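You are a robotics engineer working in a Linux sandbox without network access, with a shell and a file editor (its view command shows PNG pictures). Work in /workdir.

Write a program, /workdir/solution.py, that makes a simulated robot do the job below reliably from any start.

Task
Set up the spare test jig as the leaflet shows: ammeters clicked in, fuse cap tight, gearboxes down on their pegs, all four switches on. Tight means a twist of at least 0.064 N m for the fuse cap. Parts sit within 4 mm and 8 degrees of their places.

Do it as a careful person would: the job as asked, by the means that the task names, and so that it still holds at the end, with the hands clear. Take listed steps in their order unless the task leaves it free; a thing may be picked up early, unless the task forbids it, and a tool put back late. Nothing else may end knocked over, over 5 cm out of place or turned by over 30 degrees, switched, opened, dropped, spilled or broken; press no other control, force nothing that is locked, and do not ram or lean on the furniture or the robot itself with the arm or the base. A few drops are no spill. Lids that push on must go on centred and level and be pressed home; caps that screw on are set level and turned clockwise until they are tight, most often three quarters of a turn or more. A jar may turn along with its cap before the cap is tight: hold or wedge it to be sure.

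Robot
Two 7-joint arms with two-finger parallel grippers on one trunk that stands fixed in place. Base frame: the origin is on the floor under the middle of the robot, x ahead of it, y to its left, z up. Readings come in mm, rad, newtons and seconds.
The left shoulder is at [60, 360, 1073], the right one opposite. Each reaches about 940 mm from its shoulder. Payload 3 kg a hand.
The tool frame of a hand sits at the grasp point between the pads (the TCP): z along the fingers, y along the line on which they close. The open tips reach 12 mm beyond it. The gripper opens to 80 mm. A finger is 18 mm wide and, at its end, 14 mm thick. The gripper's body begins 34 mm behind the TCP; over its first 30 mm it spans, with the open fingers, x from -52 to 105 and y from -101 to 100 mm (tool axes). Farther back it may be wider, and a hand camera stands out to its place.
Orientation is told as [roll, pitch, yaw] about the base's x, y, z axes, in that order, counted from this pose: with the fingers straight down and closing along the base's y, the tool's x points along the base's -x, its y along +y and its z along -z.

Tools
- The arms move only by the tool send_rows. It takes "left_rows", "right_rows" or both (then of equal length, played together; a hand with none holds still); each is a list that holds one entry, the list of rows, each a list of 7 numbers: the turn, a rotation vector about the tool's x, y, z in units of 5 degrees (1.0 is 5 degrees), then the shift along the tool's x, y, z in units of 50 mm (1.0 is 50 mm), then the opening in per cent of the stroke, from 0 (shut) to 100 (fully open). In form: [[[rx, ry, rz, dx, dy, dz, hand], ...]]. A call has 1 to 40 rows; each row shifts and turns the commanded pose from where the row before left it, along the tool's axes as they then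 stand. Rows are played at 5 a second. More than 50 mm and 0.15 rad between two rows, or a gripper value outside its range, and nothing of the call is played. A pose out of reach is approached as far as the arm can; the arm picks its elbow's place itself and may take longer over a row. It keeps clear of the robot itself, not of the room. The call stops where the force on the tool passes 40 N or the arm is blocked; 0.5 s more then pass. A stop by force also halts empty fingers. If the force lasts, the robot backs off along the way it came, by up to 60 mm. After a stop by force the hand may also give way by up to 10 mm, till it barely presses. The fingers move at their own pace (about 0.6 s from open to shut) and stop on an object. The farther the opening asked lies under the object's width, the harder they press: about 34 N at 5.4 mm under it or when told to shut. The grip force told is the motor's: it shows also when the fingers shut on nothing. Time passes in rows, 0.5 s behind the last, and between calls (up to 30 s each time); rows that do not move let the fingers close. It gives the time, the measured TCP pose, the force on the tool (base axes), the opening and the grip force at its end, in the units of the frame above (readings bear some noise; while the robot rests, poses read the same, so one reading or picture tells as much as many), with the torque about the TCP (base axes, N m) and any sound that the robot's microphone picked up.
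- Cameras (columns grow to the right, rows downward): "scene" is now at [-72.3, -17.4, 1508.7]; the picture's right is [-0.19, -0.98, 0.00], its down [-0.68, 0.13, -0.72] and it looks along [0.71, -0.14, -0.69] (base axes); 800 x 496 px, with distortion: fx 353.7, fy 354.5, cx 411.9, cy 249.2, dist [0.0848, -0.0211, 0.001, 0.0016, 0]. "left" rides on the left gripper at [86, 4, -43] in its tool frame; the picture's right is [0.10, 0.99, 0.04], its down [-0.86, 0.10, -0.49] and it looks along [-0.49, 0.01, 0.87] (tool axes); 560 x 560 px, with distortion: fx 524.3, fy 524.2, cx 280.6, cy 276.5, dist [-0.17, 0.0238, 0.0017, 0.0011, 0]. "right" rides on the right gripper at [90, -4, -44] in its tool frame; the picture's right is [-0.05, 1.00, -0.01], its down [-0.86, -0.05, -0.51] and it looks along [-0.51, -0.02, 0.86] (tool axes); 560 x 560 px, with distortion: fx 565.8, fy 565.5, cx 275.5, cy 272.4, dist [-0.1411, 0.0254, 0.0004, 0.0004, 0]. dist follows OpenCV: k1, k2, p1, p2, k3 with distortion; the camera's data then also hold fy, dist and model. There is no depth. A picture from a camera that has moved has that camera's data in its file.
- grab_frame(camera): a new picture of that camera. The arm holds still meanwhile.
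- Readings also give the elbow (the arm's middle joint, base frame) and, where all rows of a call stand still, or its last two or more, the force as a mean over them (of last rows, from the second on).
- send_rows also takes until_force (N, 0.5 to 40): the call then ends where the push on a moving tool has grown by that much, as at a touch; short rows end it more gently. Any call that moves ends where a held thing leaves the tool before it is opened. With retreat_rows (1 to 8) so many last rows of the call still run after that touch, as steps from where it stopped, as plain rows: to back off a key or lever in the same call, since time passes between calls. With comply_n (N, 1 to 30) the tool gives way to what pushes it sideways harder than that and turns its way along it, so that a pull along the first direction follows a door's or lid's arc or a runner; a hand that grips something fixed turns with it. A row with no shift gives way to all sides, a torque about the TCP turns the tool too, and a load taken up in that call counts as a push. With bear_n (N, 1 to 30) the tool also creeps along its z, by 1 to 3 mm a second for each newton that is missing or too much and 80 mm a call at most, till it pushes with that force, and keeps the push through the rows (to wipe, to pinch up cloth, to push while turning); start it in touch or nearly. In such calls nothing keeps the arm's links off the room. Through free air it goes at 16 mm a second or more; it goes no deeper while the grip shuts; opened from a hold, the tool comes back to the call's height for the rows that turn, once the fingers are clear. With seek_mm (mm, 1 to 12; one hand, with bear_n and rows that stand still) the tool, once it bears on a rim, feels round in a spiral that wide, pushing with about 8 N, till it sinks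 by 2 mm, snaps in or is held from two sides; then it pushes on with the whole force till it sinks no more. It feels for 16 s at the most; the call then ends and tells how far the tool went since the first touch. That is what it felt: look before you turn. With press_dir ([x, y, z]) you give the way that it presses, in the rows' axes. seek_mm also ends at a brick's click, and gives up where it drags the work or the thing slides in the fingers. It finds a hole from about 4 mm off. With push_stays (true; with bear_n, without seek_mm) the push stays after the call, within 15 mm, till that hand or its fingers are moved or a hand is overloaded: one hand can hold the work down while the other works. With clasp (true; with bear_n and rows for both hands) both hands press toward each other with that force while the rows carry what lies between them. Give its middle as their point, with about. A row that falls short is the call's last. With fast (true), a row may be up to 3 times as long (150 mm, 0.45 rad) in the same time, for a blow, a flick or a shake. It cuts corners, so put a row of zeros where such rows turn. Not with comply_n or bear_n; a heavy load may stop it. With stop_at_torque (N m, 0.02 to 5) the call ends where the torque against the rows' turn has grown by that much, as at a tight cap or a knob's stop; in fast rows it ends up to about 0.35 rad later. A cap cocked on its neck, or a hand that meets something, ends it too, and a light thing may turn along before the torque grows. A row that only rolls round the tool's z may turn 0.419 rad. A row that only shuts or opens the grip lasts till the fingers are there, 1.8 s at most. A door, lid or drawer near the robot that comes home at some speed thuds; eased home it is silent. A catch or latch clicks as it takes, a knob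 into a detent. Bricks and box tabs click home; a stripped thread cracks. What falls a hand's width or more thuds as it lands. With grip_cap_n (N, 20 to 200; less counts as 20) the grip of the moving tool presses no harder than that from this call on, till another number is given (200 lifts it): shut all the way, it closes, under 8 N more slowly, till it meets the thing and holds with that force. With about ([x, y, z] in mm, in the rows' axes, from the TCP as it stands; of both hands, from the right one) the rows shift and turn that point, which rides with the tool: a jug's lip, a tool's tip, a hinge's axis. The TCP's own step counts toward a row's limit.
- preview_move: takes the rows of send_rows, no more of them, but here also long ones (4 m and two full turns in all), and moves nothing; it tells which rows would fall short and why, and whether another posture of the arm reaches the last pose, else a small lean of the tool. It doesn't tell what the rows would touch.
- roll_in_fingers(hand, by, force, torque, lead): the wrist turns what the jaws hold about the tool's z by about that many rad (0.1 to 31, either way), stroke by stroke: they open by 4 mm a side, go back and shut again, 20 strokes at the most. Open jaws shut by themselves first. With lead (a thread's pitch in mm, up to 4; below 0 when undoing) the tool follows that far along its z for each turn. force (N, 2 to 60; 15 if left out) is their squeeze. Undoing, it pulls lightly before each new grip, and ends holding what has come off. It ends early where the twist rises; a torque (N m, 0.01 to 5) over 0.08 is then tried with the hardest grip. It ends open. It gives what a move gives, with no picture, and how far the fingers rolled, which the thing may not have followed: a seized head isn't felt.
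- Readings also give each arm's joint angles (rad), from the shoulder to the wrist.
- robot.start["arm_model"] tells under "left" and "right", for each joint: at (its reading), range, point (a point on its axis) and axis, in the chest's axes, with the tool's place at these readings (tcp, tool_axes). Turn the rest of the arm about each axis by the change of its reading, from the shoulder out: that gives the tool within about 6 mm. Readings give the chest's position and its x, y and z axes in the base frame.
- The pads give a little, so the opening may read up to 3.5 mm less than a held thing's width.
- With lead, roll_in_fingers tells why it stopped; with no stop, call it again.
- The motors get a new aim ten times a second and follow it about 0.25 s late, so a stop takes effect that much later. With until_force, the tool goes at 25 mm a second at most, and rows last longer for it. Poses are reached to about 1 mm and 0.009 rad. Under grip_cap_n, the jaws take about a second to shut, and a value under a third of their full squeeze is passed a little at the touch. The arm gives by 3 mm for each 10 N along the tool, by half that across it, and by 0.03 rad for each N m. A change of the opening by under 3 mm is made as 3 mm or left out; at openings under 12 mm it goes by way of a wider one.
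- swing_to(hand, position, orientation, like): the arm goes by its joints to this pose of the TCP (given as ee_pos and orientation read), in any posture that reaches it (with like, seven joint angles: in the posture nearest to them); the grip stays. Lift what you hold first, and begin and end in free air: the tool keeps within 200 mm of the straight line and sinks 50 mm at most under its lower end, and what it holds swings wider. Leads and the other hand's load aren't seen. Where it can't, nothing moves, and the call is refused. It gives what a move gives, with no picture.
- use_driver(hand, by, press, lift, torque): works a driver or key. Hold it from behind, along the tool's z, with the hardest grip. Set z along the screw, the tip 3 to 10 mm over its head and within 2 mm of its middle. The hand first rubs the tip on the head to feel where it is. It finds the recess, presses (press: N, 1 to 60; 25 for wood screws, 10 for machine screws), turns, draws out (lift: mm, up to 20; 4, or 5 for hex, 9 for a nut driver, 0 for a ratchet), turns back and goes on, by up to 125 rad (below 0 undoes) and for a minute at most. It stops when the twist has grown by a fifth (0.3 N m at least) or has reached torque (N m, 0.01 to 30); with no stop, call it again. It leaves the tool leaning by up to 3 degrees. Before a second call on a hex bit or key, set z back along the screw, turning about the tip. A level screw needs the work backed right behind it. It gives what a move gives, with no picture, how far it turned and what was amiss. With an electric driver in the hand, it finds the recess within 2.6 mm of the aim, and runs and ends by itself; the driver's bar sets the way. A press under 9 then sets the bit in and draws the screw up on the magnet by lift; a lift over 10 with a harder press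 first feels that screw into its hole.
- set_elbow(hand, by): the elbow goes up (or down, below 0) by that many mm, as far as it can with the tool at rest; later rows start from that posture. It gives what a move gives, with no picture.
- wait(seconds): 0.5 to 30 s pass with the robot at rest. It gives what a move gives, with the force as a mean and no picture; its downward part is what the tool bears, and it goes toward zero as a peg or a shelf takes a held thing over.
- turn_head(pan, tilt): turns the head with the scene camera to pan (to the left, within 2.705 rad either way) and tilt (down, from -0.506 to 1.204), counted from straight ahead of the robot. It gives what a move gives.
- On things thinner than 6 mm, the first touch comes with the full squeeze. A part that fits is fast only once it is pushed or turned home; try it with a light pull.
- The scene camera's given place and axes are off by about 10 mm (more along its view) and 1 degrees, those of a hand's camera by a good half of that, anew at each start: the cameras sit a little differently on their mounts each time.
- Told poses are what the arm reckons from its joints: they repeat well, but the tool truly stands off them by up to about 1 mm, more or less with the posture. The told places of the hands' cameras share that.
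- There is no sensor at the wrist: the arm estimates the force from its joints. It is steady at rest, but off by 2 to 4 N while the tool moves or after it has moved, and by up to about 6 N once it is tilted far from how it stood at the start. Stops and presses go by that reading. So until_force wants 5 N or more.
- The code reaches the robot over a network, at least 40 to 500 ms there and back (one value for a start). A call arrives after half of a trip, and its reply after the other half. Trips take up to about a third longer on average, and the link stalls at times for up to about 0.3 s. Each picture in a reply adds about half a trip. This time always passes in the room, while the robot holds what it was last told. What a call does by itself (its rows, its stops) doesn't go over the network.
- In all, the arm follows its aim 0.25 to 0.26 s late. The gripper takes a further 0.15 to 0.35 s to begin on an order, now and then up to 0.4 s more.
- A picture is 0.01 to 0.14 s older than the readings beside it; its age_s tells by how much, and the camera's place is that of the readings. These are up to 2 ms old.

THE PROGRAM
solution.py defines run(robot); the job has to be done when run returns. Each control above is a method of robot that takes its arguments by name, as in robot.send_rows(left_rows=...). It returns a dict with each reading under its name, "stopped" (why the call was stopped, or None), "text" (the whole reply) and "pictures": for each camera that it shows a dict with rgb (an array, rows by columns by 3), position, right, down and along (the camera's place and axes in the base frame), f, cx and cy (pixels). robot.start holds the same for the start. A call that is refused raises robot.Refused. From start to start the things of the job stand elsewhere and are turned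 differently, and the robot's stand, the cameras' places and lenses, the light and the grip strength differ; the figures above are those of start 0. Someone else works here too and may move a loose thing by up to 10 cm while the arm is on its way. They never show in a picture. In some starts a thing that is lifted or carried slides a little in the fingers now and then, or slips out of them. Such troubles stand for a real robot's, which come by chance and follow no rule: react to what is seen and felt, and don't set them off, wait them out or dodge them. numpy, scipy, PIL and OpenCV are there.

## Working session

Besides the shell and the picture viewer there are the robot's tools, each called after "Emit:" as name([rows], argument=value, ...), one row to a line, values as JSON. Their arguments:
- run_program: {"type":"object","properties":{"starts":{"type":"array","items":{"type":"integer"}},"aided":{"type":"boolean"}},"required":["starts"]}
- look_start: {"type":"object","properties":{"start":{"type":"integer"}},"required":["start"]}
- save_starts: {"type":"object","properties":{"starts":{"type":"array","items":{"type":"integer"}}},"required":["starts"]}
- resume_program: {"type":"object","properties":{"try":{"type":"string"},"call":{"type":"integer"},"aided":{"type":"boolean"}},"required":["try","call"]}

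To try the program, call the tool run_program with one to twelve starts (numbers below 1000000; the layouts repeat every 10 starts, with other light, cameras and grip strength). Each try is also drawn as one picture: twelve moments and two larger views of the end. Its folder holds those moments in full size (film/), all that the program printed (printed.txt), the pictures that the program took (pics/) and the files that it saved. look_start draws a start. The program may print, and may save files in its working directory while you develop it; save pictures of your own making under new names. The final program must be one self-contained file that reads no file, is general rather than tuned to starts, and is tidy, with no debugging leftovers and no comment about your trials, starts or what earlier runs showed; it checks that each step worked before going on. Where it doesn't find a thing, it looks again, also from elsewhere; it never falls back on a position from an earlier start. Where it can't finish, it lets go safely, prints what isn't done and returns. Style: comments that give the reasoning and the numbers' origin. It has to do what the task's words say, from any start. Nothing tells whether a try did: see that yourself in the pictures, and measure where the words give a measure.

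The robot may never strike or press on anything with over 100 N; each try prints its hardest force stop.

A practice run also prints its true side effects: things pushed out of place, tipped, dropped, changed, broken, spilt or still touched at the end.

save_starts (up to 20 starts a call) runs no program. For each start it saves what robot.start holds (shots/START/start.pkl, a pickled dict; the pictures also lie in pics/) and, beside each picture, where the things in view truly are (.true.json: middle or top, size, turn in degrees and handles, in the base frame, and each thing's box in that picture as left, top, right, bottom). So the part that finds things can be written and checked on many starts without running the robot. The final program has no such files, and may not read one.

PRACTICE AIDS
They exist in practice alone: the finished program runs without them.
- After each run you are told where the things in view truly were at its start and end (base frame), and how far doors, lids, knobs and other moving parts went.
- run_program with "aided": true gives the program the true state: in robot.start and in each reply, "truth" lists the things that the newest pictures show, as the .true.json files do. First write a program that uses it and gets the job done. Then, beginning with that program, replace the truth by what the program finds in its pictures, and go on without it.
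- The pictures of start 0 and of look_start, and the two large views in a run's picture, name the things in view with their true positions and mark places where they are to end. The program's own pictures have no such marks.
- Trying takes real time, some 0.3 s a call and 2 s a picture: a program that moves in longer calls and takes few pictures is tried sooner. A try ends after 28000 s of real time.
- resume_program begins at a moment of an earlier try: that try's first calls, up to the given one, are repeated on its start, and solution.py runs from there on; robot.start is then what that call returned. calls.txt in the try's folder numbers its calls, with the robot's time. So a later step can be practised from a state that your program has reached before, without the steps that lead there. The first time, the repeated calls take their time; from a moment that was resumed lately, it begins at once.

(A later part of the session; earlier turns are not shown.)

```bash
cd /workdir && cat src/00_head.py src/10_geometry.py src/20_arm.py
```

```text
"""Set up the run-in jig: ammeters, fuse cap, gearboxes, switches, in the leaflet's order."""

import cv2
import numpy as np
from numpy.linalg import norm
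from scipy.optimize import least_squares
from scipy.sparse.csgraph import dijkstra
from scipy.spatial import ConvexHull
from scipy.spatial.transform import Rotation


# ---------------------------------------------------------------------------
# Geometry. A pose is a 4 x 4 matrix in mm; most helpers also take stacks.
# ---------------------------------------------------------------------------

EX, EY, EZ = np.eye(3)


def unit(v):
    v = np.asarray(v, float)
    return v / np.maximum(norm(v, axis=-1, keepdims=True), 1e-9)


def angle_between(a, b):
    return np.degrees(np.arccos(np.clip((unit(a) * unit(b)).sum(-1), -1, 1)))


def pose(R=np.eye(3), p=(0, 0, 0)):
    R, p = np.asarray(R, float), np.asarray(p, float)
    T = np.zeros(np.broadcast_shapes(R.shape[:-2], p.shape[:-1]) + (4, 4))
    T[..., :3, :3], T[..., :3, 3], T[..., 3, 3] = R, p, 1
    return T


def shift(p):
    return pose(p=p)


def rotation(vector):
    vector = np.array(vector, float)
    return Rotation.from_rotvec(vector.reshape(-1, 3)).as_matrix().reshape(vector.shape + (3,))


def rotation_vector(R):
    return Rotation.from_matrix(R[..., :3, :3]).as_rotvec()


def turn(axis, degrees, about=(0, 0, 0)):
    R = rotation(np.radians(degrees)[..., None] * unit(axis))
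    about = np.asarray(about, float)
    return pose(R, about - (R @ about[..., None])[..., 0])


def frame(z, x, p=(0, 0, 0)):
    """The pose with this z axis and with its x axis as near to x as can be."""
    z = unit(z)
    y = unit(np.cross(z, x))
    return pose(np.stack(np.broadcast_arrays(np.cross(y, z), y, z), -1), p)


def inverse(T):
    Rt = np.swapaxes(T[..., :3, :3], -1, -2)
    return pose(Rt, -(Rt @ T[..., :3, 3:])[..., 0])


def apply(T, points):
    """Points (3 or n x 3) carried by one pose or by a stack of poses."""
    points = np.asarray(points, float)
    if points.ndim == 1:
        return T[..., :3, :3] @ points + T[..., :3, 3]
    return points @ np.swapaxes(T[..., :3, :3], -1, -2) + T[..., None, :3, 3]


def nudged(T, step):
    """T shifted by step[:3] (mm) and turned by step[3:] (rad) in its own axes."""
    return T @ pose(rotation(step[..., 3:6]), step[..., :3])


def apart(A, B):
    """Distance (mm) and angle (degrees) between poses."""
    cosine = ((A[..., :3, :3] * B[..., :3, :3]).sum((-1, -2)) - 1) / 2
    return norm(A[..., :3, 3] - B[..., :3, 3], axis=-1), np.degrees(np.arccos(np.clip(cosine, -1, 1)))


def grid(*axes):
    """All combinations of the given values, as one flat array per axis."""
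    return [a.ravel() for a in np.meshgrid(*[np.asarray(a, float) for a in axes], indexing="ij")]


class Boxes:
    """Oriented boxes: poses (... x n x 4 x 4) and half sizes (n x 3)."""

    def __init__(self, poses=np.zeros((0, 4, 4)), halves=np.zeros((0, 3))):
        self.poses, self.halves = poses, halves

    @staticmethod
    def spanning(spans, scale=1.0):
        """Boxes from rows of (x0, x1, y0, y1, z0, z1)."""
        spans = np.array(spans, float).reshape(-1, 3, 2) * scale
        return Boxes(shift(spans.mean(2)), np.ptp(spans, axis=2) / 2)

    def at(self, T):
        return Boxes(T[..., None, :, :] @ self.poses, self.halves)

    def grown(self, margin):
        return Boxes(self.poses, self.halves + margin)

    def near(self, point, distance):
        keep = norm(np.maximum(abs(apply(inverse(self.poses), point)) - self.halves, 0), axis=1) < distance
        return Boxes(self.poses[keep], self.halves[keep])

    def __add__(self, other):
        lead = np.broadcast_shapes(self.poses.shape[:-3], other.poses.shape[:-3])
        both = [np.broadcast_to(b.poses, lead + b.poses.shape[-3:]) for b in (self, other)]
        return Boxes(np.concatenate(both, -3), np.concatenate([self.halves, other.halves]))

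    def screen(self, eye, points):
        """Which points lie in or behind a box, seen from the eye."""
        hidden = np.zeros(len(points), bool)
        if not len(points):
            return hidden
        rays, to_boxes = points - eye, self.poses[:, :3, 3] - eye
        middle, distances, radii = unit(rays.mean(0)), norm(to_boxes, axis=1), norm(self.halves, axis=1)
        cone = angle_between(rays, middle).max() + np.degrees(np.arcsin(np.minimum(radii / distances, 1)))
        near = (distances < radii) | (angle_between(to_boxes, middle) < cone)
        for T, half in zip(self.poses[near], self.halves[near, :, None]):
            origin, steps = ((eye - T[:3, 3]) @ T[:3, :3])[:, None], T[:3, :3].T @ rays.T + 1e-9
            a, b = (-half - origin) / steps, (half - origin) / steps
            enter, leave = np.minimum(a, b).max(0), np.maximum(a, b).min(0)
            hidden |= (enter < leave) & (enter < 1) & (enter > 0)
        return hidden

    def gap(self, other, enough=40.0):
        """Least gap to the other boxes by separating axes (below 0: overlap), capped at `enough`."""
        lead = np.broadcast_shapes(self.poses.shape[:-3], other.poses.shape[:-3])
        count = int(np.prod(lead))
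        out = np.full(count, float(enough))
        if count and len(self.halves) and len(other.halves):
            A, B = (np.broadcast_to(b.poses, lead + b.poses.shape[-3:]).reshape(count, -1, 4, 4)
                    for b in (self, other))
            radii = norm(self.halves, axis=1)
            for j, b in enumerate(other.halves):
                centres = (A[:, :, :3, 3] - B[:, j, None, :3, 3]) @ B[:, j, :3, :3]
                outside = norm(np.maximum(abs(centres) - b, 0), axis=-1)
                k, i = np.nonzero(outside - radii < np.maximum(out, 0)[:, None])
                if len(k):
                    R = np.swapaxes(B[k, j, :3, :3], 1, 2) @ A[k, i, :3, :3]
                    np.minimum.at(out, k, self._separation(R, centres[k, i], self.halves[i], b))
        return out.reshape(lead)

    @staticmethod
    def _separation(R, t, a, b):
        """Boxes of half sizes a at (R, t) against the box b at the origin."""
        size = abs(R)
        best = np.maximum((abs(t) - b - (size * a[:, None]).sum(2)).max(1),
                          (abs((t[:, :, None] * R).sum(1)) - a - b @ size).max(1))
        m, n = [1, 2, 0], [2, 0, 1]
        for i, (j, k) in enumerate(zip(m, n)):
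            room = (abs(t[:, k, None] * R[:, j] - t[:, j, None] * R[:, k]) - b[j] * size[:, k] - b[k] * size[:, j]
                    - a[:, m] * size[:, i][:, n] - a[:, n] * size[:, i][:, m])
            length = np.hypot(R[:, j], R[:, k])
            best = np.maximum(best, np.where(length > 0.05, room / np.maximum(length, 0.05), -np.inf).max(1))
        return best


# ---------------------------------------------------------------------------
# Arms: kinematics and shape.
# ---------------------------------------------------------------------------

# Links with all joints at zero, from robot.start["arm_model"].
UPPER_ARM = np.array([82.5, 0, 316])
FOREARM = np.array([-82.5, 0, 384])
WRIST_TO_TCP = np.array([-88.0, 0, 207])
STRETCH = norm(UPPER_ARM) + norm(FOREARM)
TOOL_DOWN = np.diag([-1.0, 1, -1])  # the tool's axes at roll = pitch = yaw = 0
STROKE = 80.0

# The hand in tool axes, from the task's figures and from pictures of one hand taken by the other:
# palm (front and rear half), the box on its back, the camera's stalk, and the flange.
HAND_BODY = Boxes.spanning([(-20, 20, -101, 101, -64, -34), (-27, 27, -104, 104, -120, -64),
                            (-52, -18, -17, 17, -84, -39), (20, 90, -9, 9, -102, -64),
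                            (-45, 52, -88, 88, -145, -105)])
CAMERA_CASE = Boxes.spanning([(-15, 15, -15, 15, -33, 0)])  # in the camera's own axes
USUAL_MOUNT = frame([-0.5, 0, 0.87], EY, [88, 0, -44])  # for planning; each start's own is read from its pictures
# Each finger, when shut: a tip 14 mm thick, and a shank that steps out to 26 mm.
FINGER = Boxes.spanning([(-9, 9, 0, 14, -8, 11.5), (-10, 10, 2, 20, -15, -8), (-11, 11, 6, 26, -36, -15)])


def finger_boxes(opening):
    aside = shift(np.multiply.outer(opening, EY / 2))
    return FINGER.at(aside) + FINGER.at(turn(EZ, 180) @ aside)


def axis_rotation(axis, angle):
    R = np.zeros(np.shape(angle) + (3, 3))
    i, j = (axis + 1) % 3, (axis + 2) % 3
    R[..., axis, axis] = 1
    R[..., i, i] = R[..., j, j] = np.cos(angle)
    R[..., j, i] = np.sin(angle)
    R[..., i, j] = -R[..., j, i]
    return R


class Kinematics:
    """Joints turn about z, y, z, y, z, y, z in turn; the left arm's z joints count the other way."""

    def __init__(self, model, chest):
        self.shoulder = np.add(model["point"][0], chest)
        self.side = np.sign(self.shoulder[1])
        self.signs = np.where(np.arange(7) % 2, 1, model["axis"][0][2]).round()
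        self.low, self.high = np.array(model["range"]).T

    def forward(self, q):
        """Tool pose, elbow and wrist point for joint angles (... x 7)."""
        a = np.moveaxis(np.asarray(q) * self.signs, -1, 0)
        R = axis_rotation(2, a[0]) @ axis_rotation(1, a[1]) @ axis_rotation(2, a[2])
        elbow = self.shoulder + R @ UPPER_ARM
        R = R @ axis_rotation(1, a[3])
        wrist = elbow + R @ FOREARM
        R = R @ axis_rotation(2, a[4]) @ axis_rotation(1, a[5])
        return pose(R @ axis_rotation(2, a[6]), wrist + R @ WRIST_TO_TCP), elbow, wrist

    def link_boxes(self, q):
        """The last wrist link, the wrist joint and the forearm."""
        T, elbow, wrist = self.forward(q)
        wrist_frame = frame(T[..., :3, 2], wrist - T[..., :3, 3], T[..., :3, 3])
        forearm_frame = frame(elbow - wrist, wrist_frame[..., :3, 1], wrist)
        return (Boxes.spanning([(-44, 44, -44, 44, -290, -140), (40, 140, -55, 55, -260, -155)]).at(wrist_frame)
                + Boxes.spanning([(-95, 95, -50, 50, -40, 400)]).at(forearm_frame))

    def slack(self, T):
        """How far (mm) the arm stays from its full stretch at these poses, at best."""
        x, y, z = np.moveaxis(apply(inverse(T), self.shoulder), -1, 0)
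        return STRETCH - np.hypot(np.hypot(x, y) + WRIST_TO_TCP[0], z + WRIST_TO_TCP[2])

    def solve(self, T, near=None, pull=0.15):
        """The easiest posture for each pose (n x 4 x 4) and its strain; inf where there is none.

        The last joint is sampled, and the other six follow in closed form. Strain grows near the
        joint limits, near full stretch and with a low or inward elbow; about 3 is comfortable.
        """
        T = np.asarray(T).reshape(-1, 4, 4)
        best, strain = np.zeros((len(T), 7)), np.full(len(T), np.inf)
        last = np.linspace(self.low[6] + 0.06, self.high[6] - 0.06, 64) * self.signs[6]
        to_shoulder = ((self.shoulder - T[:, :3, 3])[:, None] @ T[:, :3, :3])[:, 0]
        u = np.einsum("kij,nj->nki", axis_rotation(2, last), to_shoulder) + WRIST_TO_TCP
        span = norm(u, axis=-1)
        a, b = norm(UPPER_ARM), norm(FOREARM)
        straight = np.arctan2(UPPER_ARM[0], UPPER_ARM[2]) - np.arctan2(FOREARM[0], FOREARM[2])
        q4 = straight + np.arccos(np.clip((span ** 2 - a * a - b * b) / (2 * a * b), -1, 1))
        vx = -(UPPER_ARM[0] * np.cos(q4) - UPPER_ARM[2] * np.sin(q4) + FOREARM[0])
        vz = -(UPPER_ARM[0] * np.sin(q4) + UPPER_ARM[2] * np.cos(q4) + FOREARM[2])
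        ratio = vz / np.hypot(u[..., 0], u[..., 2])
        n, k = (np.tile(i, 2) for i in np.nonzero((span < STRETCH - 2) & (abs(ratio) < 1)))
        if not len(n):
            return best, strain
        u, q4, span, q7 = u[n, k], q4[n, k], span[n, k], last[k]
        branch = np.repeat([1, -1], len(n) // 2)
        q6 = np.arctan2(-u[:, 0], u[:, 2]) + branch * np.arccos(ratio[n, k])
        q5 = np.arctan2(0, vx[n, k]) - np.arctan2(u[:, 1], u[:, 0] * np.cos(q6) + u[:, 2] * np.sin(q6))
        R = (T[n, :3, :3] @ axis_rotation(2, -q7) @ axis_rotation(1, -q6) @ axis_rotation(2, -q5)
             @ axis_rotation(1, -q4))
        elbow = R @ UPPER_ARM
        base = ((np.maximum(260 - elbow[:, 2], 0) / 150) ** 2 + 40 / (STRETCH - span + 2)
                + (np.maximum(-self.side * elbow[:, 1] - 0.6 * np.maximum(elbow[:, 0], 0) - 60, 0) / 50) ** 2)
        base[elbow[:, 2] < -110] = np.inf
        for flip in (1, -1):
            q = np.stack([np.arctan2(flip * R[:, 1, 2], flip * R[:, 0, 2]),
                          flip * np.arccos(np.clip(R[:, 2, 2], -1, 1)),
                          np.arctan2(flip * R[:, 2, 1], -flip * R[:, 2, 0]), q4, q5, q6, q7], 1) * self.signs
            q[:, :6] = (q[:, :6] + np.pi) % (2 * np.pi) - np.pi
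            margin = np.minimum(q - self.low, self.high - q)
            cost = base + (0.25 / np.maximum(margin, 0.01)).sum(1) + q ** 2 @ [0.15, 0, 0.15, 0, 0.4, 0, 0]
            if near is not None:
                cost += pull * ((q - np.broadcast_to(near, best.shape)[n]) ** 2).sum(1)
            cost[margin.min(1) < 0.05] = np.inf
            np.minimum.at(strain, n, cost)
            won = np.isfinite(cost) & (cost == strain[n])
            best[n[won]] = q[won]
        return best, strain

    def strain(self, T):
        return self.solve(T)[1].reshape(np.shape(T)[:-2])
```

```bash
cd /workdir && cat src/30_vision.py src/40_models.py
```

```text
# ---------------------------------------------------------------------------
# Seeing: pictures, shapes made of convex solids, and fitting the one to the other.
# ---------------------------------------------------------------------------

# How surfaces look: brightness, yellowness and redness, all counted from the bench top's colour.
LOOKS = {"bench": (1, 0, 0), "black": (0.3, 0, 0), "slate": (0.75, -0.05, -0.05), "bezel": (1.05, 0, 0),
         "steel": (0.9, 0, 0), "white": (1.4, 0, 0.03), "beige": (1.05, 0.08, 0.08), "brass": (0.9, 0.6, 0.25),
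         "yellow": (0.95, 0.7, 0.15), "orange": (0.8, 0.7, 0.42), "pink": (0.85, 0.2, 0.42),
         "wood": (0.8, 0.35, 0.33)}
MATERIALS = list(LOOKS)
LOOK_TABLE = np.array(list(LOOKS.values()), np.float32)


def ramp(x, low, high):
    """-1 at `low`, +1 at `high`."""
    return np.clip(2 * (x - low) / (high - low) - 1, -1, 1)


def sample(image, uv, outside=0.0):
    """The image's values at pixel positions of any shape."""
    flat = np.asarray(uv, np.float32).reshape(-1, 2)
    padded = np.resize(flat, (len(flat) // 1024 + 1, 1024, 2))
    got = cv2.remap(image, padded, None, cv2.INTER_LINEAR, borderValue=(outside,) * 4)
    return got.reshape((-1,) + image.shape[2:])[:len(flat)].reshape(np.shape(uv)[:-1] + image.shape[2:])


def told_pose(picture):
    return frame(picture["along"], picture["right"], picture["position"])


class Camera:
    """What is learnt about one camera: how far it truly sits from its told pose, and its colour cast."""

    def __init__(self):
        self.correction = np.eye(4)
        self.bench_rgb = np.array([140.0, 140, 140])


class View:
    """One picture, freed of distortion. `hiders` are boxes that may stand in the line of sight."""

    def __init__(self, picture, camera, hiders=Boxes()):
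        self.camera, self.told, self.hiders = camera, told_pose(picture), hiders
        self.focal = np.array([picture["f"], picture.get("fy", picture["f"])])
        self.centre = np.array([picture["cx"], picture["cy"]]) + 16
        height, width = picture["rgb"].shape[:2]
        self.size = np.array([width, height]) + 32
        K = np.array([[self.focal[0], 0, picture["cx"]], [0, self.focal[1], picture["cy"]], [0, 0, 1]])
        wider = K.copy()
        wider[:2, 2] = self.centre
        source = cv2.initUndistortRectifyMap(K, np.array(picture.get("dist", np.zeros(5)), float), None, wider,
                                             tuple(self.size.tolist()), cv2.CV_32FC2)[0]
        self.rgb = cv2.remap(np.ascontiguousarray(picture["rgb"], np.uint8), source, None, cv2.INTER_CUBIC,
                             borderMode=cv2.BORDER_REPLICATE)
        self.valid = ((source > 2) & (source < [width - 3, height - 3])).all(2).astype(np.uint8)
        self.balance(camera.bench_rgb)

    def balance(self, bench_rgb):
        """Turn the colours into brightness, yellowness and redness against the bench top."""
        r, g, b = cv2.split(cv2.GaussianBlur(self.rgb / np.float32(bench_rgb), (0, 0), 0.8))
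        level = np.maximum(np.maximum(r, g), b) + 0.08
        self.look = cv2.merge([(r + 2 * g + b) / 4, ((r + g) / 2 - b) / level, (r - g) / level])

    @property
    def pose(self):
        return self.told @ self.camera.correction

    @property
    def eye(self):
        return self.pose[:3, 3]

    def project(self, points):
        T = self.pose
        q = (points - T[:3, 3]) @ T[:3, :3]
        return q[..., :2] / np.maximum(q[..., 2:], 0.5) * self.focal + self.centre

    def rays(self, uv):
        xy = (np.asarray(uv) - self.centre) / self.focal
        return unit(np.concatenate([xy, np.ones_like(xy[..., :1])], -1) @ self.pose[:3, :3].T)

    def on_level(self, uv, z):
        rays = self.rays(uv)
        return self.eye + rays * (z - self.eye[2]) / np.minimum(rays[..., 2:], -0.02)

    def sees(self, points, hiders=Boxes()):
        """Which points lie in the picture with no box in front of them."""
        seen = sample(self.valid, self.project(points)) > 0
        seen[seen] = ~(self.hiders + hiders).screen(self.eye, points[seen])
        return seen


def block(x0, x1, y0, y1, z0, z1, bevel=0.0):
    """Corners of a box with bevelled edges."""
    corners = np.stack(grid((x0, x1), (y0, y1), (z0, z1)), 1)
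    inward = -np.sign(corners - corners.mean(0)) * bevel
    return np.concatenate([corners + inward * (1 - axis) for axis in np.eye(3)])


def round_bar(axis, centre, *rings, sides=14):
    """Corners of a turned solid along an axis; rings are (place on the axis, radius)."""
    angles = np.arange(sides) * 2 * np.pi / sides
    circle = np.stack([np.cos(angles), np.sin(angles)], 1)
    return np.concatenate([np.insert(centre + radius * circle, axis, place, 1) for place, radius in rings])


def slab(x0, x1, *outline):
    """Corners of an outline in the y-z plane, drawn out along x."""
    return np.array([(x, y, z) for x in (x0, x1) for y, z in outline], float)


class Shape:
    """A thing's look, as a list of (material, corners of a convex solid)."""

    def __init__(self, solids, scale, spacing):
        planes, edges, surface, self.first_plane = [], [], [], []
        self.solids = [(material, corners * scale) for material, corners in solids]
        self.material = np.array([MATERIALS.index(material) for material, _ in solids])
        count = 0
        for number, (_, corners) in enumerate(self.solids):
            hull = ConvexHull(corners)
            _, first, face = np.unique(hull.equations.round(4) + 0.0, axis=0, return_index=True, return_inverse=True)
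            face = face.ravel() + count
            self.first_plane.append(count)
            planes.append(hull.equations[first])
            count += len(first)
            i, k = np.nonzero(face[:, None] < face[hull.neighbors])
            edges.append(np.c_[corners[hull.simplices[i, (k + 1) % 3]], corners[hull.simplices[i, (k + 2) % 3]],
                               face[i], face[hull.neighbors[i, k]], np.full(len(i), number)])
            surface.append(np.c_[corners[hull.simplices].reshape(-1, 9), face, np.full(len(face), number)])
        self.planes, self.triangles, edges = np.concatenate(planes), np.concatenate(surface), np.concatenate(edges)
        # Points along every edge, each standing for a piece of its length.
        along = edges[:, 3:6] - edges[:, :3]
        pieces = np.ceil(norm(along, axis=1) / spacing).astype(int)
        which = np.repeat(np.arange(len(edges)), pieces)
        share = (np.arange(len(which)) - (np.cumsum(pieces) - pieces)[which] + 0.5) / pieces[which]
        self.points = edges[which, :3] + share[:, None] * along[which]
        self.directions = unit(along[which])
        self.weights = norm(along[which], axis=1) / pieces[which] / spacing
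        self.faces, self.solid = edges[which, 6:8].astype(int), edges[which, 8].astype(int)

    def cast(self, eye, points):
        """For rays from the eye through the points: where each enters each solid (1 = at the point)."""
        slope = np.float32(points - eye) @ np.float32(self.planes[:, :3].T)
        reach = np.float32(-(self.planes[:, :3] @ eye + self.planes[:, 3])) / (slope + np.float32(1e-9))
        enter = np.maximum.reduceat(np.where(slope < 0, reach, 0), self.first_plane, 1)
        leave = np.minimum.reduceat(np.where(slope < 0, np.inf, reach), self.first_plane, 1)
        return np.where(enter < leave, enter, np.inf)

    def outline(self, eye):
        """The edge points at which, seen from the eye, one material ends and another begins.

        Gives their numbers, their outward directions and the step in look from outside to inside.
        """
        facing = (self.planes[:, :3] @ eye + self.planes[:, 3] > 0)[self.faces]
        index = np.nonzero(facing[:, 0] != facing[:, 1])[0]
        rays = self.points[index] - eye
        outward = unit(np.cross(rays, self.directions[index]))
        outward *= np.sign((outward * self.planes[self.faces[index], :3].sum(1)).sum(1))[:, None]
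        hits = self.cast(eye, self.points[index] + 0.4 * outward)
        hits[np.arange(len(index)), self.solid[index]] = np.inf
        nearest = hits.min(1)
        inside = self.material[self.solid[index]]
        behind = np.where(np.isfinite(nearest), self.material[hits.argmin(1)], 0)
        keep = ((nearest - 1) * norm(rays, axis=1) > -1.5) & (inside != behind)
        return index[keep], outward[keep], (LOOK_TABLE[inside] - LOOK_TABLE[behind])[keep]

    def skin(self, area):
        """Points spread over the outer surface, about one to each `area`: place, normal, material."""
        corners = self.triangles[:, :9].reshape(-1, 3, 3)
        sizes = norm(np.cross(corners[:, 1] - corners[:, 0], corners[:, 2] - corners[:, 0]), axis=1) / 2
        which = np.searchsorted(np.cumsum(sizes), np.arange(area / 2, sizes.sum(), area))
        points = (np.random.default_rng(0).dirichlet([1, 1, 1], len(which))[:, :, None] * corners[which]).sum(1)
        face, solid = self.triangles[which, 9:].astype(int).T
        normals = self.planes[face, :3]
        heights = (points + 0.05 * normals) @ self.planes[:, :3].T + self.planes[:, 3]
        free = np.maximum.reduceat(heights, self.first_plane, 1).min(1) > 0
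        return points[free], normals[free], self.material[solid[free]]


class Edges:
    """A shape's outline at pose T, matched to the edges that a view shows within `reach` mm of it."""

    def __init__(self, shape, T, view, reach, hiders=Boxes()):
        self.view = view
        eye = apply(inverse(T), view.eye)
        index, outward, step = shape.outline(eye)
        seen = view.sees(apply(T, shape.points[index]), hiders)
        self.index, outward, step = index[seen], outward[seen], step[seen]
        self.points = shape.points[self.index]
        uv = view.project(apply(T, self.points))
        self.normals = unit(view.project(apply(T, self.points + 0.5 * outward)) - uv)
        self.mm_per_px = norm(self.points - eye, axis=1) / view.focal[0]
        limits = np.maximum(reach / self.mm_per_px, 2.5)
        widest = int(min(limits.max(initial=3), 45)) + 2
        offsets = np.arange(-widest, widest + 1)
        line = uv[:, None] + offsets[:, None] * self.normals[:, None]
        sideways = 1.5 * self.normals[:, None, ::-1] * [1, -1]
        profile = sum(sample(view.look, line + k * sideways, np.nan) for k in (-1, 0, 1)) / 3
        fall = np.nan_to_num(profile[:, :-2] - profile[:, 2:]) / 2
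        # Where the two sides differ clearly, only a step the right way round counts.
        clear = norm(step, axis=1) > 0.2
        strength = np.where(clear[:, None], (fall * unit(step)[:, None]).sum(2), norm(fall, axis=2))
        middle, offsets = strength[:, 1:-1], offsets[2:-2]
        peak = (middle >= strength[:, :-2]) & (middle > strength[:, 2:]) & (abs(offsets) <= limits[:, None])
        merit = np.where(peak, np.sqrt(np.clip(middle, 0, 0.15)) * np.exp(-0.6 * (offsets / limits[:, None]) ** 2), 0)
        best, rows = merit.argmax(1), np.arange(len(uv))
        before, top, after = (strength[rows, best + k] for k in range(3))
        self.offsets = offsets[best] + np.clip(0.5 * (after - before) / (2 * top - before - after + 1e-9), -0.5, 0.5)
        self.found = uv + self.offsets[:, None] * self.normals
        self.sure = np.where(merit[rows, best] > 0, np.clip((top - 0.012) / 0.025, 0, 1), 0)
        self.worth = shape.weights[self.index] * np.where(clear, 1, 0.4)

    def misses(self, uv):
        """How far (mm) projected outline points lie from their edges."""
        return ((uv - self.found) * self.normals).sum(1) * self.mm_per_px


def agreement(matches, tolerance):
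    """The share of the expected outline that lies on a real edge, and that outline's size."""
    worth = sum(m.worth.sum() for m in matches)
    hit = sum((m.worth * m.sure * (abs(m.offsets) < np.maximum(tolerance / m.mm_per_px, 1.2))).sum() for m in matches)
    return hit / max(worth, 1e-6), worth


def fit_pose(shape, T, views, reaches, hiders=Boxes(), prior=None):
    """Pull a pose onto the edges in the views, in rounds of shrinking reach (mm).

    prior is (pose, 6 x 6 weights on the step away from it). Gives the pose and the last matches.
    """
    matches = []
    for reach in reaches:
        matches = [Edges(shape, T, view, reach, hiders) for view in views]
        for _ in range(3):
            normal, pull = np.diag([0.05] * 3 + [30.0] * 3), np.zeros(6)
            for m in matches:
                to_camera = inverse(m.view.pose) @ T
                q = apply(to_camera, m.points)
                misses = m.misses(m.view.project(apply(T, m.points)))
                n = m.normals * m.view.focal / q[:, 2:] * m.mm_per_px[:, None]
                slope = np.c_[n, -(n * q[:, :2]).sum(1) / q[:, 2]] @ to_camera[:3, :3]
                J = np.c_[slope, np.cross(m.points, slope)]
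                weight = m.worth * m.sure / (1 + (misses / (0.3 * reach)) ** 2)
                normal += J.T @ (J * weight[:, None])
                pull -= J.T @ (weight * misses)
            if prior:
                away = inverse(prior[0]) @ T
                normal += prior[1]
                pull -= prior[1] @ np.r_[away[:3, 3], rotation_vector(away)]
            T = nudged(T, np.linalg.solve(normal, pull))
    return T, matches


# ---------------------------------------------------------------------------
# The things of the job. Their measures were taken from calibrated pictures. All are in
# hundredths of the distance between two bays (about 1 mm); that scale is measured anew.
# Jig axes: x along the bays to the right, y from the switches to the back, z up from the bench.
# Each part's axes are those it has when it is in its place.
# ---------------------------------------------------------------------------

BAYS = (-150, -50, 50, 150)
DECK, PLATE_TOP, SOCKET_TOP, NECK_TOP = 44.9, 52.8, 62.4, 69.2
SOCKET_Y, PIN_X, PEGS_Y = 204.4, 9.5, (101.9, 134.9)
NECK = (231.8, 11.0)
SWITCH_PIVOT = np.array([-12.0, 0, 53])  # from the middle of its bay
HOLDER_GROOVES = (-84.5, 15.5)


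def jig_solids():
    solids = [("beige", block(-200.3, 200.3, -29.1, 232, 0, DECK - 0.2, 2)),
              ("white", block(-195.1, 195.1, -20.5, 230.3, DECK - 0.2, DECK)),
              ("slate", block(200, 261.9, -20.9, 43.4, 0, DECK, 2)),
              ("black", round_bar(2, NECK, (DECK, 9.45), (NECK_TOP, 9.45)))]
    for x in BAYS:
        solids += [("slate", block(x - 34.6, x + 34.1, 27.4, 150.7, DECK, PLATE_TOP, 1)),
                   ("slate", block(x + 4.2, x + 29.8, 29.3, 42.4, PLATE_TOP, 128.1, 1.5)),
                   ("black", block(x - 29.8, x + 29.8, 192.6, 216.3, DECK, SOCKET_TOP))]
        solids += [("white", round_bar(2, (x, y), (PLATE_TOP, 6.1), (101.3, 6.1), (105.4, 3.5))) for y in PEGS_Y]
        solids += [("brass", round_bar(2, (x + dx, SOCKET_Y), (SOCKET_TOP, 4.2), (SOCKET_TOP + 0.2, 4.2)))
                   for dx in (-PIN_X, PIN_X)]
    return solids


def jig_spans():
    """The case, its lugs, the fuse block and neck; per bay plate, post, wires, socket, switch, pegs."""
    spans = [(-200.3, 200.3, -29, 232, 0, DECK), (-220, 220, 90, 114, 0, 5), (200, 262, -21, 43.4, 0, DECK),
             (NECK[0] - 9, NECK[0] + 9, NECK[1] - 9, NECK[1] + 9, DECK, NECK_TOP)]
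    for x in BAYS:
        spans += [(x - 34.6, x + 34.1, 27, 151, DECK, PLATE_TOP), (x + 4, x + 30, 29, 42.5, PLATE_TOP, 128),
                  (x + 14, x + 21, 42, 82, 117, 119), (x - 30, x + 30, 192.6, 216.3, DECK, SOCKET_TOP),
                  (x - 18, x - 6, -9, 9, DECK, 76)]
        spans += [(x - 6, x + 6, y - 6, y + 6, PLATE_TOP, 105) for y in PEGS_Y]
    return spans


def ammeter_solids():
    """Case, bezel, dial and pins; the origin lies between the pins' roots."""
    return [("black", block(-29.7, 29.7, -2.5, 13.4, 0.3, 54.5, 1.9)),
            ("bezel", block(-32, 32, -14.6, -1.5, 0, 58.2, 1.4)),
            ("white", block(-30.2, 30.2, -14.7, -14.6, 22.2, 56.3))] + [
        ("brass", round_bar(2, (x, 0), (0.3, 2), (-12.2, 2), (-13.7, 1.1), sides=8)) for x in (-PIN_X, PIN_X)]


def cap_solids():
    """Knob, threaded stem and fuse; the origin is the middle of the knob's underside."""
    return [("black", round_bar(2, (0, 0), (0, 10.35), (14.7, 10.35))),
            ("black", round_bar(2, (0, 0), (-7.9, 5.4), (0, 5.4))),
            ("steel", round_bar(2, (0, 0), (-22.3, 2.4), (-7.9, 2.4), sides=8))]


def gearbox_solids():
    """Foot, housing, two top blocks, wheel cover, motor cover, motor, gears, crank and screw lugs."""
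    housing = [(-8.4, 4.8), (-24.6, 10.7), (-45.3, 15.5), (-53.2, 32.2), (-54.4, 45.3), (-43.5, 58.2),
               (-29.5, 71.6), (-9.9, 74.3), (40.3, 62), (54.2, 57.4), (50.1, 35.7)]
    lugs = [(-50, 35.7), (-43.5, 60.1), (-21.3, 70), (-2.5, 72.1), (45.6, 63.7), (49.5, 39.6), (-35.5, 13.1),
            (-16.6, 7.7)]
    return [("yellow", block(-13.1, 13.1, -8.3, 46.6, 0, 35)), ("yellow", slab(-9.7, 9.7, *housing)),
            ("yellow", block(-13.2, 13.2, 8.3, 23, 66, 78)), ("yellow", block(-8.6, 8.6, 37.5, 44.8, 62, 70.5)),
            ("yellow", round_bar(0, (-23.5, 39.1), (0, 24.7), (-12.7, 24.7), (-15.9, 18.2))),
            ("yellow", block(8, 22.6, -27.9, -18.1, 48.1, 64.5)),
            ("steel", round_bar(1, (17.3, 58.7), (-18.1, 5.4), (-8, 5.4), sides=10)),
            ("orange", round_bar(0, (18.5, 55.6), (-13.2, 15), (-9.7, 15))),
            ("orange", round_bar(0, (36, 48.7), (9.7, 12.7), (13.1, 12.7))),
            ("pink", round_bar(0, (3.5, 60.1), (16.4, 8.5), (19.4, 8.5), sides=10)),
            ("pink", block(9.7, 16, -6.5, 11.5, 66.1, 69.7))] + [
        ("yellow", round_bar(0, lug, (-13.1, 4.3), (13.1, 4.3), sides=8)) for lug in lugs]



def holder_spans():
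    """The wooden meter holder: board, the tube for the cap, and two pairs of rails."""
    return [(-85, 85, -125, 125, 0, 6), (-43, -21, 84, 106, 6, 30)] + [
        (-85, 85, groove + side - 5, groove + side + 5, 6, 21.5) for groove in HOLDER_GROOVES for side in (-9, 9)]
```

```bash
cd /workdir && cat src/45_jig.py src/46_finding.py
```

```text
# ---------------------------------------------------------------------------
# Finding the jig, which also serves to calibrate the cameras.
# ---------------------------------------------------------------------------

USUAL_BENCH_HEIGHT = 740.0  # only a first guess for the search; the true height is fitted


class Jig:
    def __init__(self, T, scale):
        self.T, self.scale = T, scale
        self.shape = Shape(jig_solids(), scale, 4.0)
        self.boxes = Boxes.spanning(jig_spans(), scale).at(T)
        self.bench = T[2, 3]
        self.bearing = np.degrees(np.arctan2(T[1, 1], T[0, 1]))  # of the look from its front to its back

    def at(self, x, y, z):
        """The pose with the jig's axes at a place given in model measures."""
        return self.T @ shift(self.scale * np.array([x, y, z], float))

    def point(self, x, y, z):
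        """A place given in mm along the jig's axes."""
        return apply(self.T, [x, y, z])


def spot_jig(view):
    """Match the jig's plan (white deck, grey plates, black sockets) against a view laid flat."""
    cell = 4.0
    level = USUAL_BENCH_HEIGHT + PLATE_TOP
    xs, ys = np.arange(200, 1300, cell), np.arange(-1000, 1000, cell)
    ground = np.stack(np.broadcast_arrays(xs[:, None], ys, level), -1)
    flat = sample(view.look[..., 0], view.project(ground), 1.0)
    offsets = np.stack(np.meshgrid(*[np.arange(-72, 73) * cell] * 2, indexing="ij"), -1)
    best = (-1, None, None)
    for yaw, scale in zip(*grid(np.arange(-126, -53, 3), np.arange(0.88, 1.17, 0.035))):
        axes = turn(EZ, yaw)
        x, y = np.moveaxis(offsets @ axes[:2, :2] / scale + [0, 105], -1, 0)
        from_bay = abs(x % 100 - 50)
        inside = (abs(x) < 196) & (y > -24) & (y < 232)
        plan = 1.0 - 0.5 * ((from_bay < 34) & (y > 24) & (y < 150)) - 0.9 * ((from_bay < 30) & (y > 186) & (y < 224))
        plan = cv2.GaussianBlur(np.float32(plan), (0, 0), 0.8)
        match = np.nan_to_num(cv2.matchTemplate(flat, plan, cv2.TM_CCOEFF_NORMED, mask=np.uint8(inside)), posinf=0)
        match[match > 1] = 0
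        i, j = np.unravel_index(match.argmax(), match.shape)
        if match[i, j] > best[0]:
            middle = shift([xs[i + 72], ys[j + 72], USUAL_BENCH_HEIGHT])
            best = (match[i, j], middle @ axes @ shift([0, -105 * scale, 0]), scale)
    return Jig(*best[1:]) if best[0] > 0.45 else None


def slide_onto(jig, view, reach):
    """The level shift of the jig under which its light and dark surfaces best match the view."""
    points, normals, material = jig.shape.skin(90)
    eye = apply(inverse(jig.T), view.eye)
    seen = (((eye - points) * normals).sum(1) > 0) & (points[:, 2] > DECK * jig.scale - 1)
    seen[seen] = jig.shape.cast(eye, points[seen]).min(1) > 0.999
    seen &= view.sees(apply(jig.T, points))
    points, expected = apply(jig.T, points[seen]), LOOK_TABLE[material[seen], 0]
    if len(points) < 100:
        return points[:0], np.zeros(3)
    steps = np.arange(-reach, reach + 1, 3)
    shifts = np.stack(grid(steps, steps, [0]), 1)
    found = sample(view.look[..., 0], view.project(points + shifts[:, None]), np.nan)
    found = np.nan_to_num(found - np.nanmean(found, 1, keepdims=True))
    return points, shifts[(unit(found) @ (expected - expected.mean())).argmax()]


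def calibrate(jig, views, rough=False):
    """Fit the jig's place, turn and scale together with the cameras' corrections."""
    cameras = list({id(view.camera): view.camera for view in views}.values())
    # A camera is said to be off by some mm and tenths of a degree.
    usual_error = np.tile([8.0, 8, 8, 0.015, 0.015, 0.015], len(cameras))

    def solve(misses, softness):
        first = np.concatenate([np.r_[c.correction[:3, 3], rotation_vector(c.correction)] for c in cameras])

        def placed(x):
            for camera, step in zip(cameras, (x[5:] * usual_error).reshape(-1, 6)):
                camera.correction = nudged(np.eye(4), step)
            return jig.T @ shift(x[:3]) @ turn(EZ, x[3] / 4), 1 + x[4] / 200

        fit = least_squares(lambda x: np.r_[misses(*placed(x)), softness * x[5:], x[:5] / 100],
                            np.r_[np.zeros(5), first / usual_error], loss="cauchy", f_scale=softness, max_nfev=15)
        T, growth = placed(fit.x)
        return Jig(T, jig.scale * growth)

    for reach in (42, 18) if rough else ():
        slid = [(view, *slide_onto(jig, view, reach)) for view in views]
        pairs = [(view, apply(inverse(jig.T), points[::40]), view.project(points[::40] + step))
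                 for view, points, step in slid]
        jig = solve(lambda T, growth: np.concatenate(
            [(view.project(apply(T, points * growth)) - uv).ravel() for view, points, uv in pairs]), 8)
    for reach in (8, 6, 4, 3, 2, 1.2) if rough else (2, 1.2, 1):
        matches = [Edges(jig.shape, jig.T, view, reach) for view in views]
        jig = solve(lambda T, growth: np.concatenate(
            [np.sqrt(m.worth * m.sure) * m.misses(m.view.project(apply(T, m.points * growth)))
             / np.maximum(m.mm_per_px / 0.6, 1) for m in matches]), 0.3 * reach)
    return jig, [agreement([m], 0.8)[0] for m in matches]


def bench_colour(jig, views):
    """The bench top's colour in these views: the commonest one beside the jig."""
    x, y, z = grid(np.r_[-560:-220:8, 280:580:8], np.arange(-20, 420, 8), [0])
    spots = apply(jig.T, np.c_[x, y, z])
    colours = np.concatenate([sample(view.rgb, view.project(spots[view.sees(spots, jig.boxes)])) for view in views])
    logs = np.log(colours + 1.0)
    if len(logs) < 200:
        return None
    traits = np.c_[logs[:, 1] / 0.2, (logs[:, 0] - logs[:, 2]) / 0.06]
    tries = traits[::len(traits) // 200]
    alike = norm(tries[:, None] - traits, axis=2) < 1
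    return np.median(colours[alike[(alike.sum(1) * np.exp(0.2 * tries[:, 0])).argmax()]], 0)



# ---------------------------------------------------------------------------
# Finding the other things: first where on the bench, then how they lie.
# ---------------------------------------------------------------------------

def darkness(look):
    return np.minimum(ramp(look[..., 0], 0.8, 0.45), ramp(look[..., 1], 0.3, 0.12))


def yellowness(look):
    return ramp(look[..., 1], 0.1, 0.3)


class Plan:
    """The bench from above, in the jig's axes, as the views together show it at one height."""

    CELL = 4.0
    XS, YS = np.arange(-600, 620, CELL), np.arange(-140, 480, CELL)

    def __init__(self, jig, views, height, hiders):
        self.jig, self.views = jig, views
        self.places = np.stack(grid(self.XS, self.YS, [0]), 1)
        self.spots = apply(jig.T, self.places + height * EZ)
        self.seen = [np.nonzero(view.sees(self.spots, hiders))[0] for view in views]

    def hide(self, boxes):
        self.seen = [seen[~boxes.screen(view.eye, self.spots[seen])] for view, seen in zip(self.views, self.seen)]

    def map(self, picture_of, unseen=0.0):
        """The mean, over the views that see a spot, of a picture made from each view."""
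        total, count = np.full(len(self.spots), 0.2 * unseen), np.full(len(self.spots), 0.2)
        for view, seen in zip(self.views, self.seen):
            total[seen] += sample(picture_of(view), view.project(self.spots[seen]))
            count[seen] += 1
        return np.float32(total / count).reshape(len(self.XS), -1)

    def best_place(self, evidence, pattern, yaws):
        """Where a pattern, given as weights over its own x and y, gathers the most evidence."""
        offsets = np.stack(np.meshgrid(*[np.arange(-66, 67) * self.CELL] * 2, indexing="ij"), -1)
        best = (-np.inf, None)
        for axes in turn(EZ, yaws):
            weights = np.float32(pattern(*np.moveaxis(offsets @ axes[:2, :2], -1, 0)))
            gathered = cv2.filter2D(evidence, -1, weights, borderType=cv2.BORDER_CONSTANT).ravel()
            if gathered.max() > best[0]:
                best = (gathered.max(), self.jig.T @ shift(self.places[gathered.argmax()]) @ axes)
        return best


def fit_on_bench(solids, scale, T, views, reaches, hiders):
    """fit_pose for a thing that stands flat on the bench."""
    T, matches = fit_pose(Shape(solids, scale, 6.0), T, views, reaches, hiders, (T, np.diag([0, 0, 1e4, 1e9, 1e9, 0])))
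    return T, agreement(matches, 2)[0]


def find_leaflet(plan, hiders):
    """Boxes round the leaflet, a white board that leans back by 30 degrees; found by its foot."""
    rise = cv2.Sobel(plan.map(lambda view: view.look[..., 0], 1.0), -1, 1, 0) / 8
    evidence = np.float32(ramp(rise, -0.01, 0.05) * (plan.YS > 255 * plan.jig.scale))
    half, (_, T) = max(((half, plan.best_place(evidence, lambda x, y: (abs(x) < half) * np.exp(-(y / 3) ** 2),
                                               np.arange(-16, 16.1, 1))) for half in (195, 210, 225)),
                       key=lambda found: found[1][0])
    fits = [(fit_on_bench([("white", slab(-w, w, (0, 2), (2, 2), (0.7 * w + 2, 1.22 * w), (0.7 * w, 1.22 * w)))],
                          1, T, plan.views, (16, 8, 4), hiders), w) for w in half + np.array([-10, -5, 0, 5, 10])]
    (T, share), w = max(fits, key=lambda fit: fit[0][1])
    boxes = (Boxes.spanning([(-w - 3, w + 3, 0, 30, 0, 1.45 * w)]).at(T @ turn(EX, -30))
             + Boxes.spanning([(-w, w, 60, 200, 0, 100)]).at(T))
    return boxes if share > 0.25 else None


def find_holder(plan, hiders):
    """Boxes round the meter holder: a wooden board, with dark grooves that tell its way round."""
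    scale = plan.jig.scale
    wood = plan.map(lambda view: np.minimum(yellowness(view.look), ramp(view.look[..., 2], 0.06, 0.2)))
    _, T = plan.best_place(wood, lambda x, y: (abs(x) < 85 * scale) & (abs(y) < 125 * scale), np.arange(-90, 90, 3))
    T, share = fit_on_bench([("wood", block(*holder_spans()[0]))], scale, T, plan.views, (8, 4, 2), hiders)

    def groove_brightness(T):
        grooves = apply(T, scale * np.stack(grid(np.arange(-80, 81, 5), HOLDER_GROOVES, [21]), 1))
        return np.median(np.concatenate([sample(view.look[..., 0], view.project(grooves[view.sees(grooves, hiders)]))
                                         for view in plan.views] + [[1]]))

    T = min((T, T @ turn(EZ, 180)), key=groove_brightness)
    return Boxes.spanning(holder_spans(), scale).at(T) if share > 0.25 else Boxes()


def find_tray(plan):
    """A box round the black gearbox tray: about 145 x 245 mm, with its ribs 14 mm high."""
    black = plan.map(lambda view: np.maximum(darkness(view.look), np.minimum(yellowness(view.look), 0)))
    gathered, T = plan.best_place(black, lambda x, y: (abs(x) < 72) & (abs(y) < 122), np.arange(-90, 90, 3))
    return Boxes.spanning([(-76, 76, -132, 132, 0, 6)]).at(T) if gathered > 300 else Boxes()


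class Sketches:
    """How a shape looks from all round: per direction, pairs of probes on either side of its outline.

    They rate thousands of poses at once, and from farther off than the edges can.
    """

    PAIRS = 56

    def __init__(self, shape, centre, spread):
        rng = np.random.default_rng(0)
        z, around = np.linspace(-0.996, 0.996, 240), np.arange(240) * np.pi * (3 - np.sqrt(5))
        self.directions = np.c_[np.sqrt(1 - z * z) * np.cos(around), np.sqrt(1 - z * z) * np.sin(around), z]
        self.centre = centre
        probes, looks, on_shape = [], [], []
        for eye in centre + 400 * self.directions:
            index, outward, _ = shape.outline(eye)
            lengths = np.cumsum(shape.weights[index])
            pick = np.searchsorted(lengths, (np.arange(self.PAIRS) + 0.5) / self.PAIRS * lengths[-1])
            inner, outer = spread * rng.uniform(0.15, 1, (2, self.PAIRS, 1))
            for _ in range(4):  # an inner probe that falls off a thin piece moves back toward the outline
                pairs = shape.points[index[pick]] + outward[pick] * [-inner, outer]
                hits = shape.cast(eye, pairs.reshape(-1, 3))
                material = np.where(np.isfinite(hits.min(1)), shape.material[hits.argmin(1)], 0).reshape(2, -1)
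                inner[material[0] != shape.material[shape.solid[index[pick]]]] /= 2.5
            probes.append(pairs.reshape(-1, 3))
            looks.append(LOOK_TABLE[material])
        self.probes, looks = np.float32(probes), np.array(looks)
        self.inside, steps = looks[:, 0], looks[:, 0] - looks[:, 1]
        self.steps, self.clear = np.float32(unit(steps)), norm(steps, axis=2) > 0.2

    def rate(self, poses, views):
        """1 for a pose at which every view shows the right colours and steps; 0 or less for none."""
        total = 0
        for view in views:
            k = ((apply(inverse(poses), view.eye) - self.centre) @ self.directions.T).argmax(1)
            M = np.float32(inverse(view.pose) @ poses)
            q = self.probes[k] @ np.swapaxes(M[:, :3, :3], 1, 2) + M[:, None, :3, 3]
            look = sample(view.look, q[..., :2] / q[..., 2:] * np.float32(view.focal) + np.float32(view.centre), np.nan)
            inside, step = look[:, :self.PAIRS], look[:, :self.PAIRS] - look[:, self.PAIRS:]
            contrast = np.where(self.clear[k], np.clip(np.einsum("npc,npc->np", step, self.steps[k]) / 0.15, -1, 1),
                                np.minimum(abs(step) @ np.float32([4, 4, 4]), 0.6))
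            colour = np.clip(1.6 - abs(inside - self.inside[k]) @ np.float32([1.6, 2, 2]), -1, 1)
            total += np.nan_to_num(0.65 * contrast + 0.35 * colour).mean(1)
        return total / len(views)


def best_views(views, place, size, hiders, count=4):
    """The views that show the most of a place's surroundings, from sides as unlike as can be."""
    spots = place + size * np.stack(grid((-1, 0, 1), (-1, 0, 1), (0, 0.5)), 1)
    merits = np.array([view.sees(spots, hiders).mean() - norm(view.eye - place) / 3000 for view in views])
    sights, chosen = np.array([view.eye - place for view in views]), []
    usable = merits > max(0.2, merits.max() - 0.4)
    while usable.any() and len(chosen) < count:
        k = np.where(usable, merits, -np.inf).argmax()
        chosen.append(views[k])
        usable[k] = False
        merits -= 0.25 * np.maximum(1 - angle_between(sights, sights[k]) / 40, 0)
    return chosen


def settle(kind, T, views, hiders, prior=None):
    """The pose pulled onto the edges, and how sure it is: the mean of the edges' and the sketches' verdicts."""
    T, matches = fit_pose(kind.shape, T, views, (5, 3, 2, 1.2), hiders, prior)
    return T, (agreement(matches, 0.9)[0] + kind.sketches.rate(T[None], views)[0]) / 2


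def narrow_in(kind, poses, views, hiders, doubt):
    """From many guesses to the best pose, by random trials that narrow in. doubt(poses) is taken off their rating."""
    for width, keep in ((1, 48), (0.7, 36), (0.5, 24), (0.35, 16), (0.2, 10), (0, 4)):
        rating, leaders = kind.sketches.rate(poses, views) - doubt(poses), []
        if width == 0.5 and rating.max() < 0.2:
            return poses[0], 0
        while len(leaders) < keep and np.isfinite(rating.max()):
            leaders.append(poses[rating.argmax()])
            rating[kind.difference(poses, leaders[-1]) < 0.25 * kind.size] = -np.inf
        steps = kind.rng.normal(size=(len(leaders), 800 // keep, 6)) * width * np.repeat([0.12 * kind.size, 0.14], 3)
        steps[:, 0] = 0
        poses = nudged(np.array(leaders)[:, None] @ shift(kind.centre), steps).reshape(-1, 4, 4) @ shift(-kind.centre)

    def best_of(fits):
        return max(fits, key=lambda fit: fit[1] - doubt(fit[0][None])[0])

    best = best_of([settle(kind, T, views, hiders) for T in leaders])
    T, sure = best_of([best] + [settle(kind, best[0] @ twin, views, hiders) for twin in kind.twins])
    return T, sure - doubt(T[None])[0]


def search_pose(kind, place, views, floor, known):
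    """How a part of this kind lies near a place, on or above the floor and outside the known boxes."""
    rng, count = kind.rng, 3000
    tilts = pose(rotation(rng.normal(size=(count, 3)) * rng.choice([0.03, 0.3, 0.6], (count, 1))))
    poses = tilts @ turn(EZ, rng.uniform(0, 360, count)) @ rng.choice(kind.rests, count) @ shift(-kind.centre)
    poses[:, :2, 3] += place[:2] + rng.normal(size=(count, 2)) * kind.size * 0.25
    poses[:, 2, 3] += floor - kind.lowest(poses) + rng.choice([0, 0, 3, 6, 6, 12, 18, 26], count)
    neighbours = known.near(place, 2 * kind.size)

    def doubt(poses):
        overlap = np.maximum(floor - kind.lowest(poses), -kind.boxes.at(poses).gap(neighbours, 0))
        return np.clip(overlap - 4, 0, 20) / 50

    return narrow_in(kind, poses, views, known, doubt)


def find_parts(kind, wanted, jig, views, known, lookalike):
    """Poses of up to `wanted` parts. `known` are boxes round all else, `lookalike` those of a thing of their colour."""
    plan = Plan(jig, views, kind.level * kind.scale, known)
    pictures = {view: kind.evidence(view) for view in views}
    ruled_out = lookalike.grown([6, 6, 60]).screen(jig.point(0, 0, 1e6), plan.spots) | (plan.places[:, 1] < -72)
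    ceiling = np.float32(np.where(ruled_out, -0.1, 1)).reshape(len(plan.XS), -1)
    found, untried = [], np.ones(len(plan.spots), bool)
    for _ in range(4 * wanted + 8):
        patch = cv2.GaussianBlur(np.minimum(plan.map(pictures.get, -0.3), ceiling), (0, 0), 0.3 * kind.size / plan.CELL)
        # A patch counts less where it runs on to two opposite sides, as a shadow along an edge does.
        steps = np.round(apply(turn(EZ, np.arange(0, 180, 15)), 1.5 * kind.size / plan.CELL * EX)[:, :2]).astype(int)
        runs_on = np.max([np.roll(patch, step, (0, 1)) + np.roll(patch, -step, (0, 1)) for step in steps], 0) / 2
        merit = np.where(untried, (patch - 0.8 * runs_on).ravel(), 0)
        if len(found) == wanted or merit.max() < 0.25:
            break
        place = plan.spots[merit.argmax()]
        untried &= norm(plan.spots - place, axis=1) > 0.6 * kind.size
        chosen = best_views(views, place, 0.7 * kind.size, known)
        T, sure = search_pose(kind, place, chosen, jig.bench, known) if len(chosen) > 1 else (None, 0)
        note("  seed", kind.name, plan.places[merit.argmax()][:2], merit.max(), sure)  #DEV
        if sure > kind.sure_enough:
            found.append(T)
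            known += kind.boxes.at(T)
            plan.hide(kind.boxes.at(T).grown(2))
    return found
```

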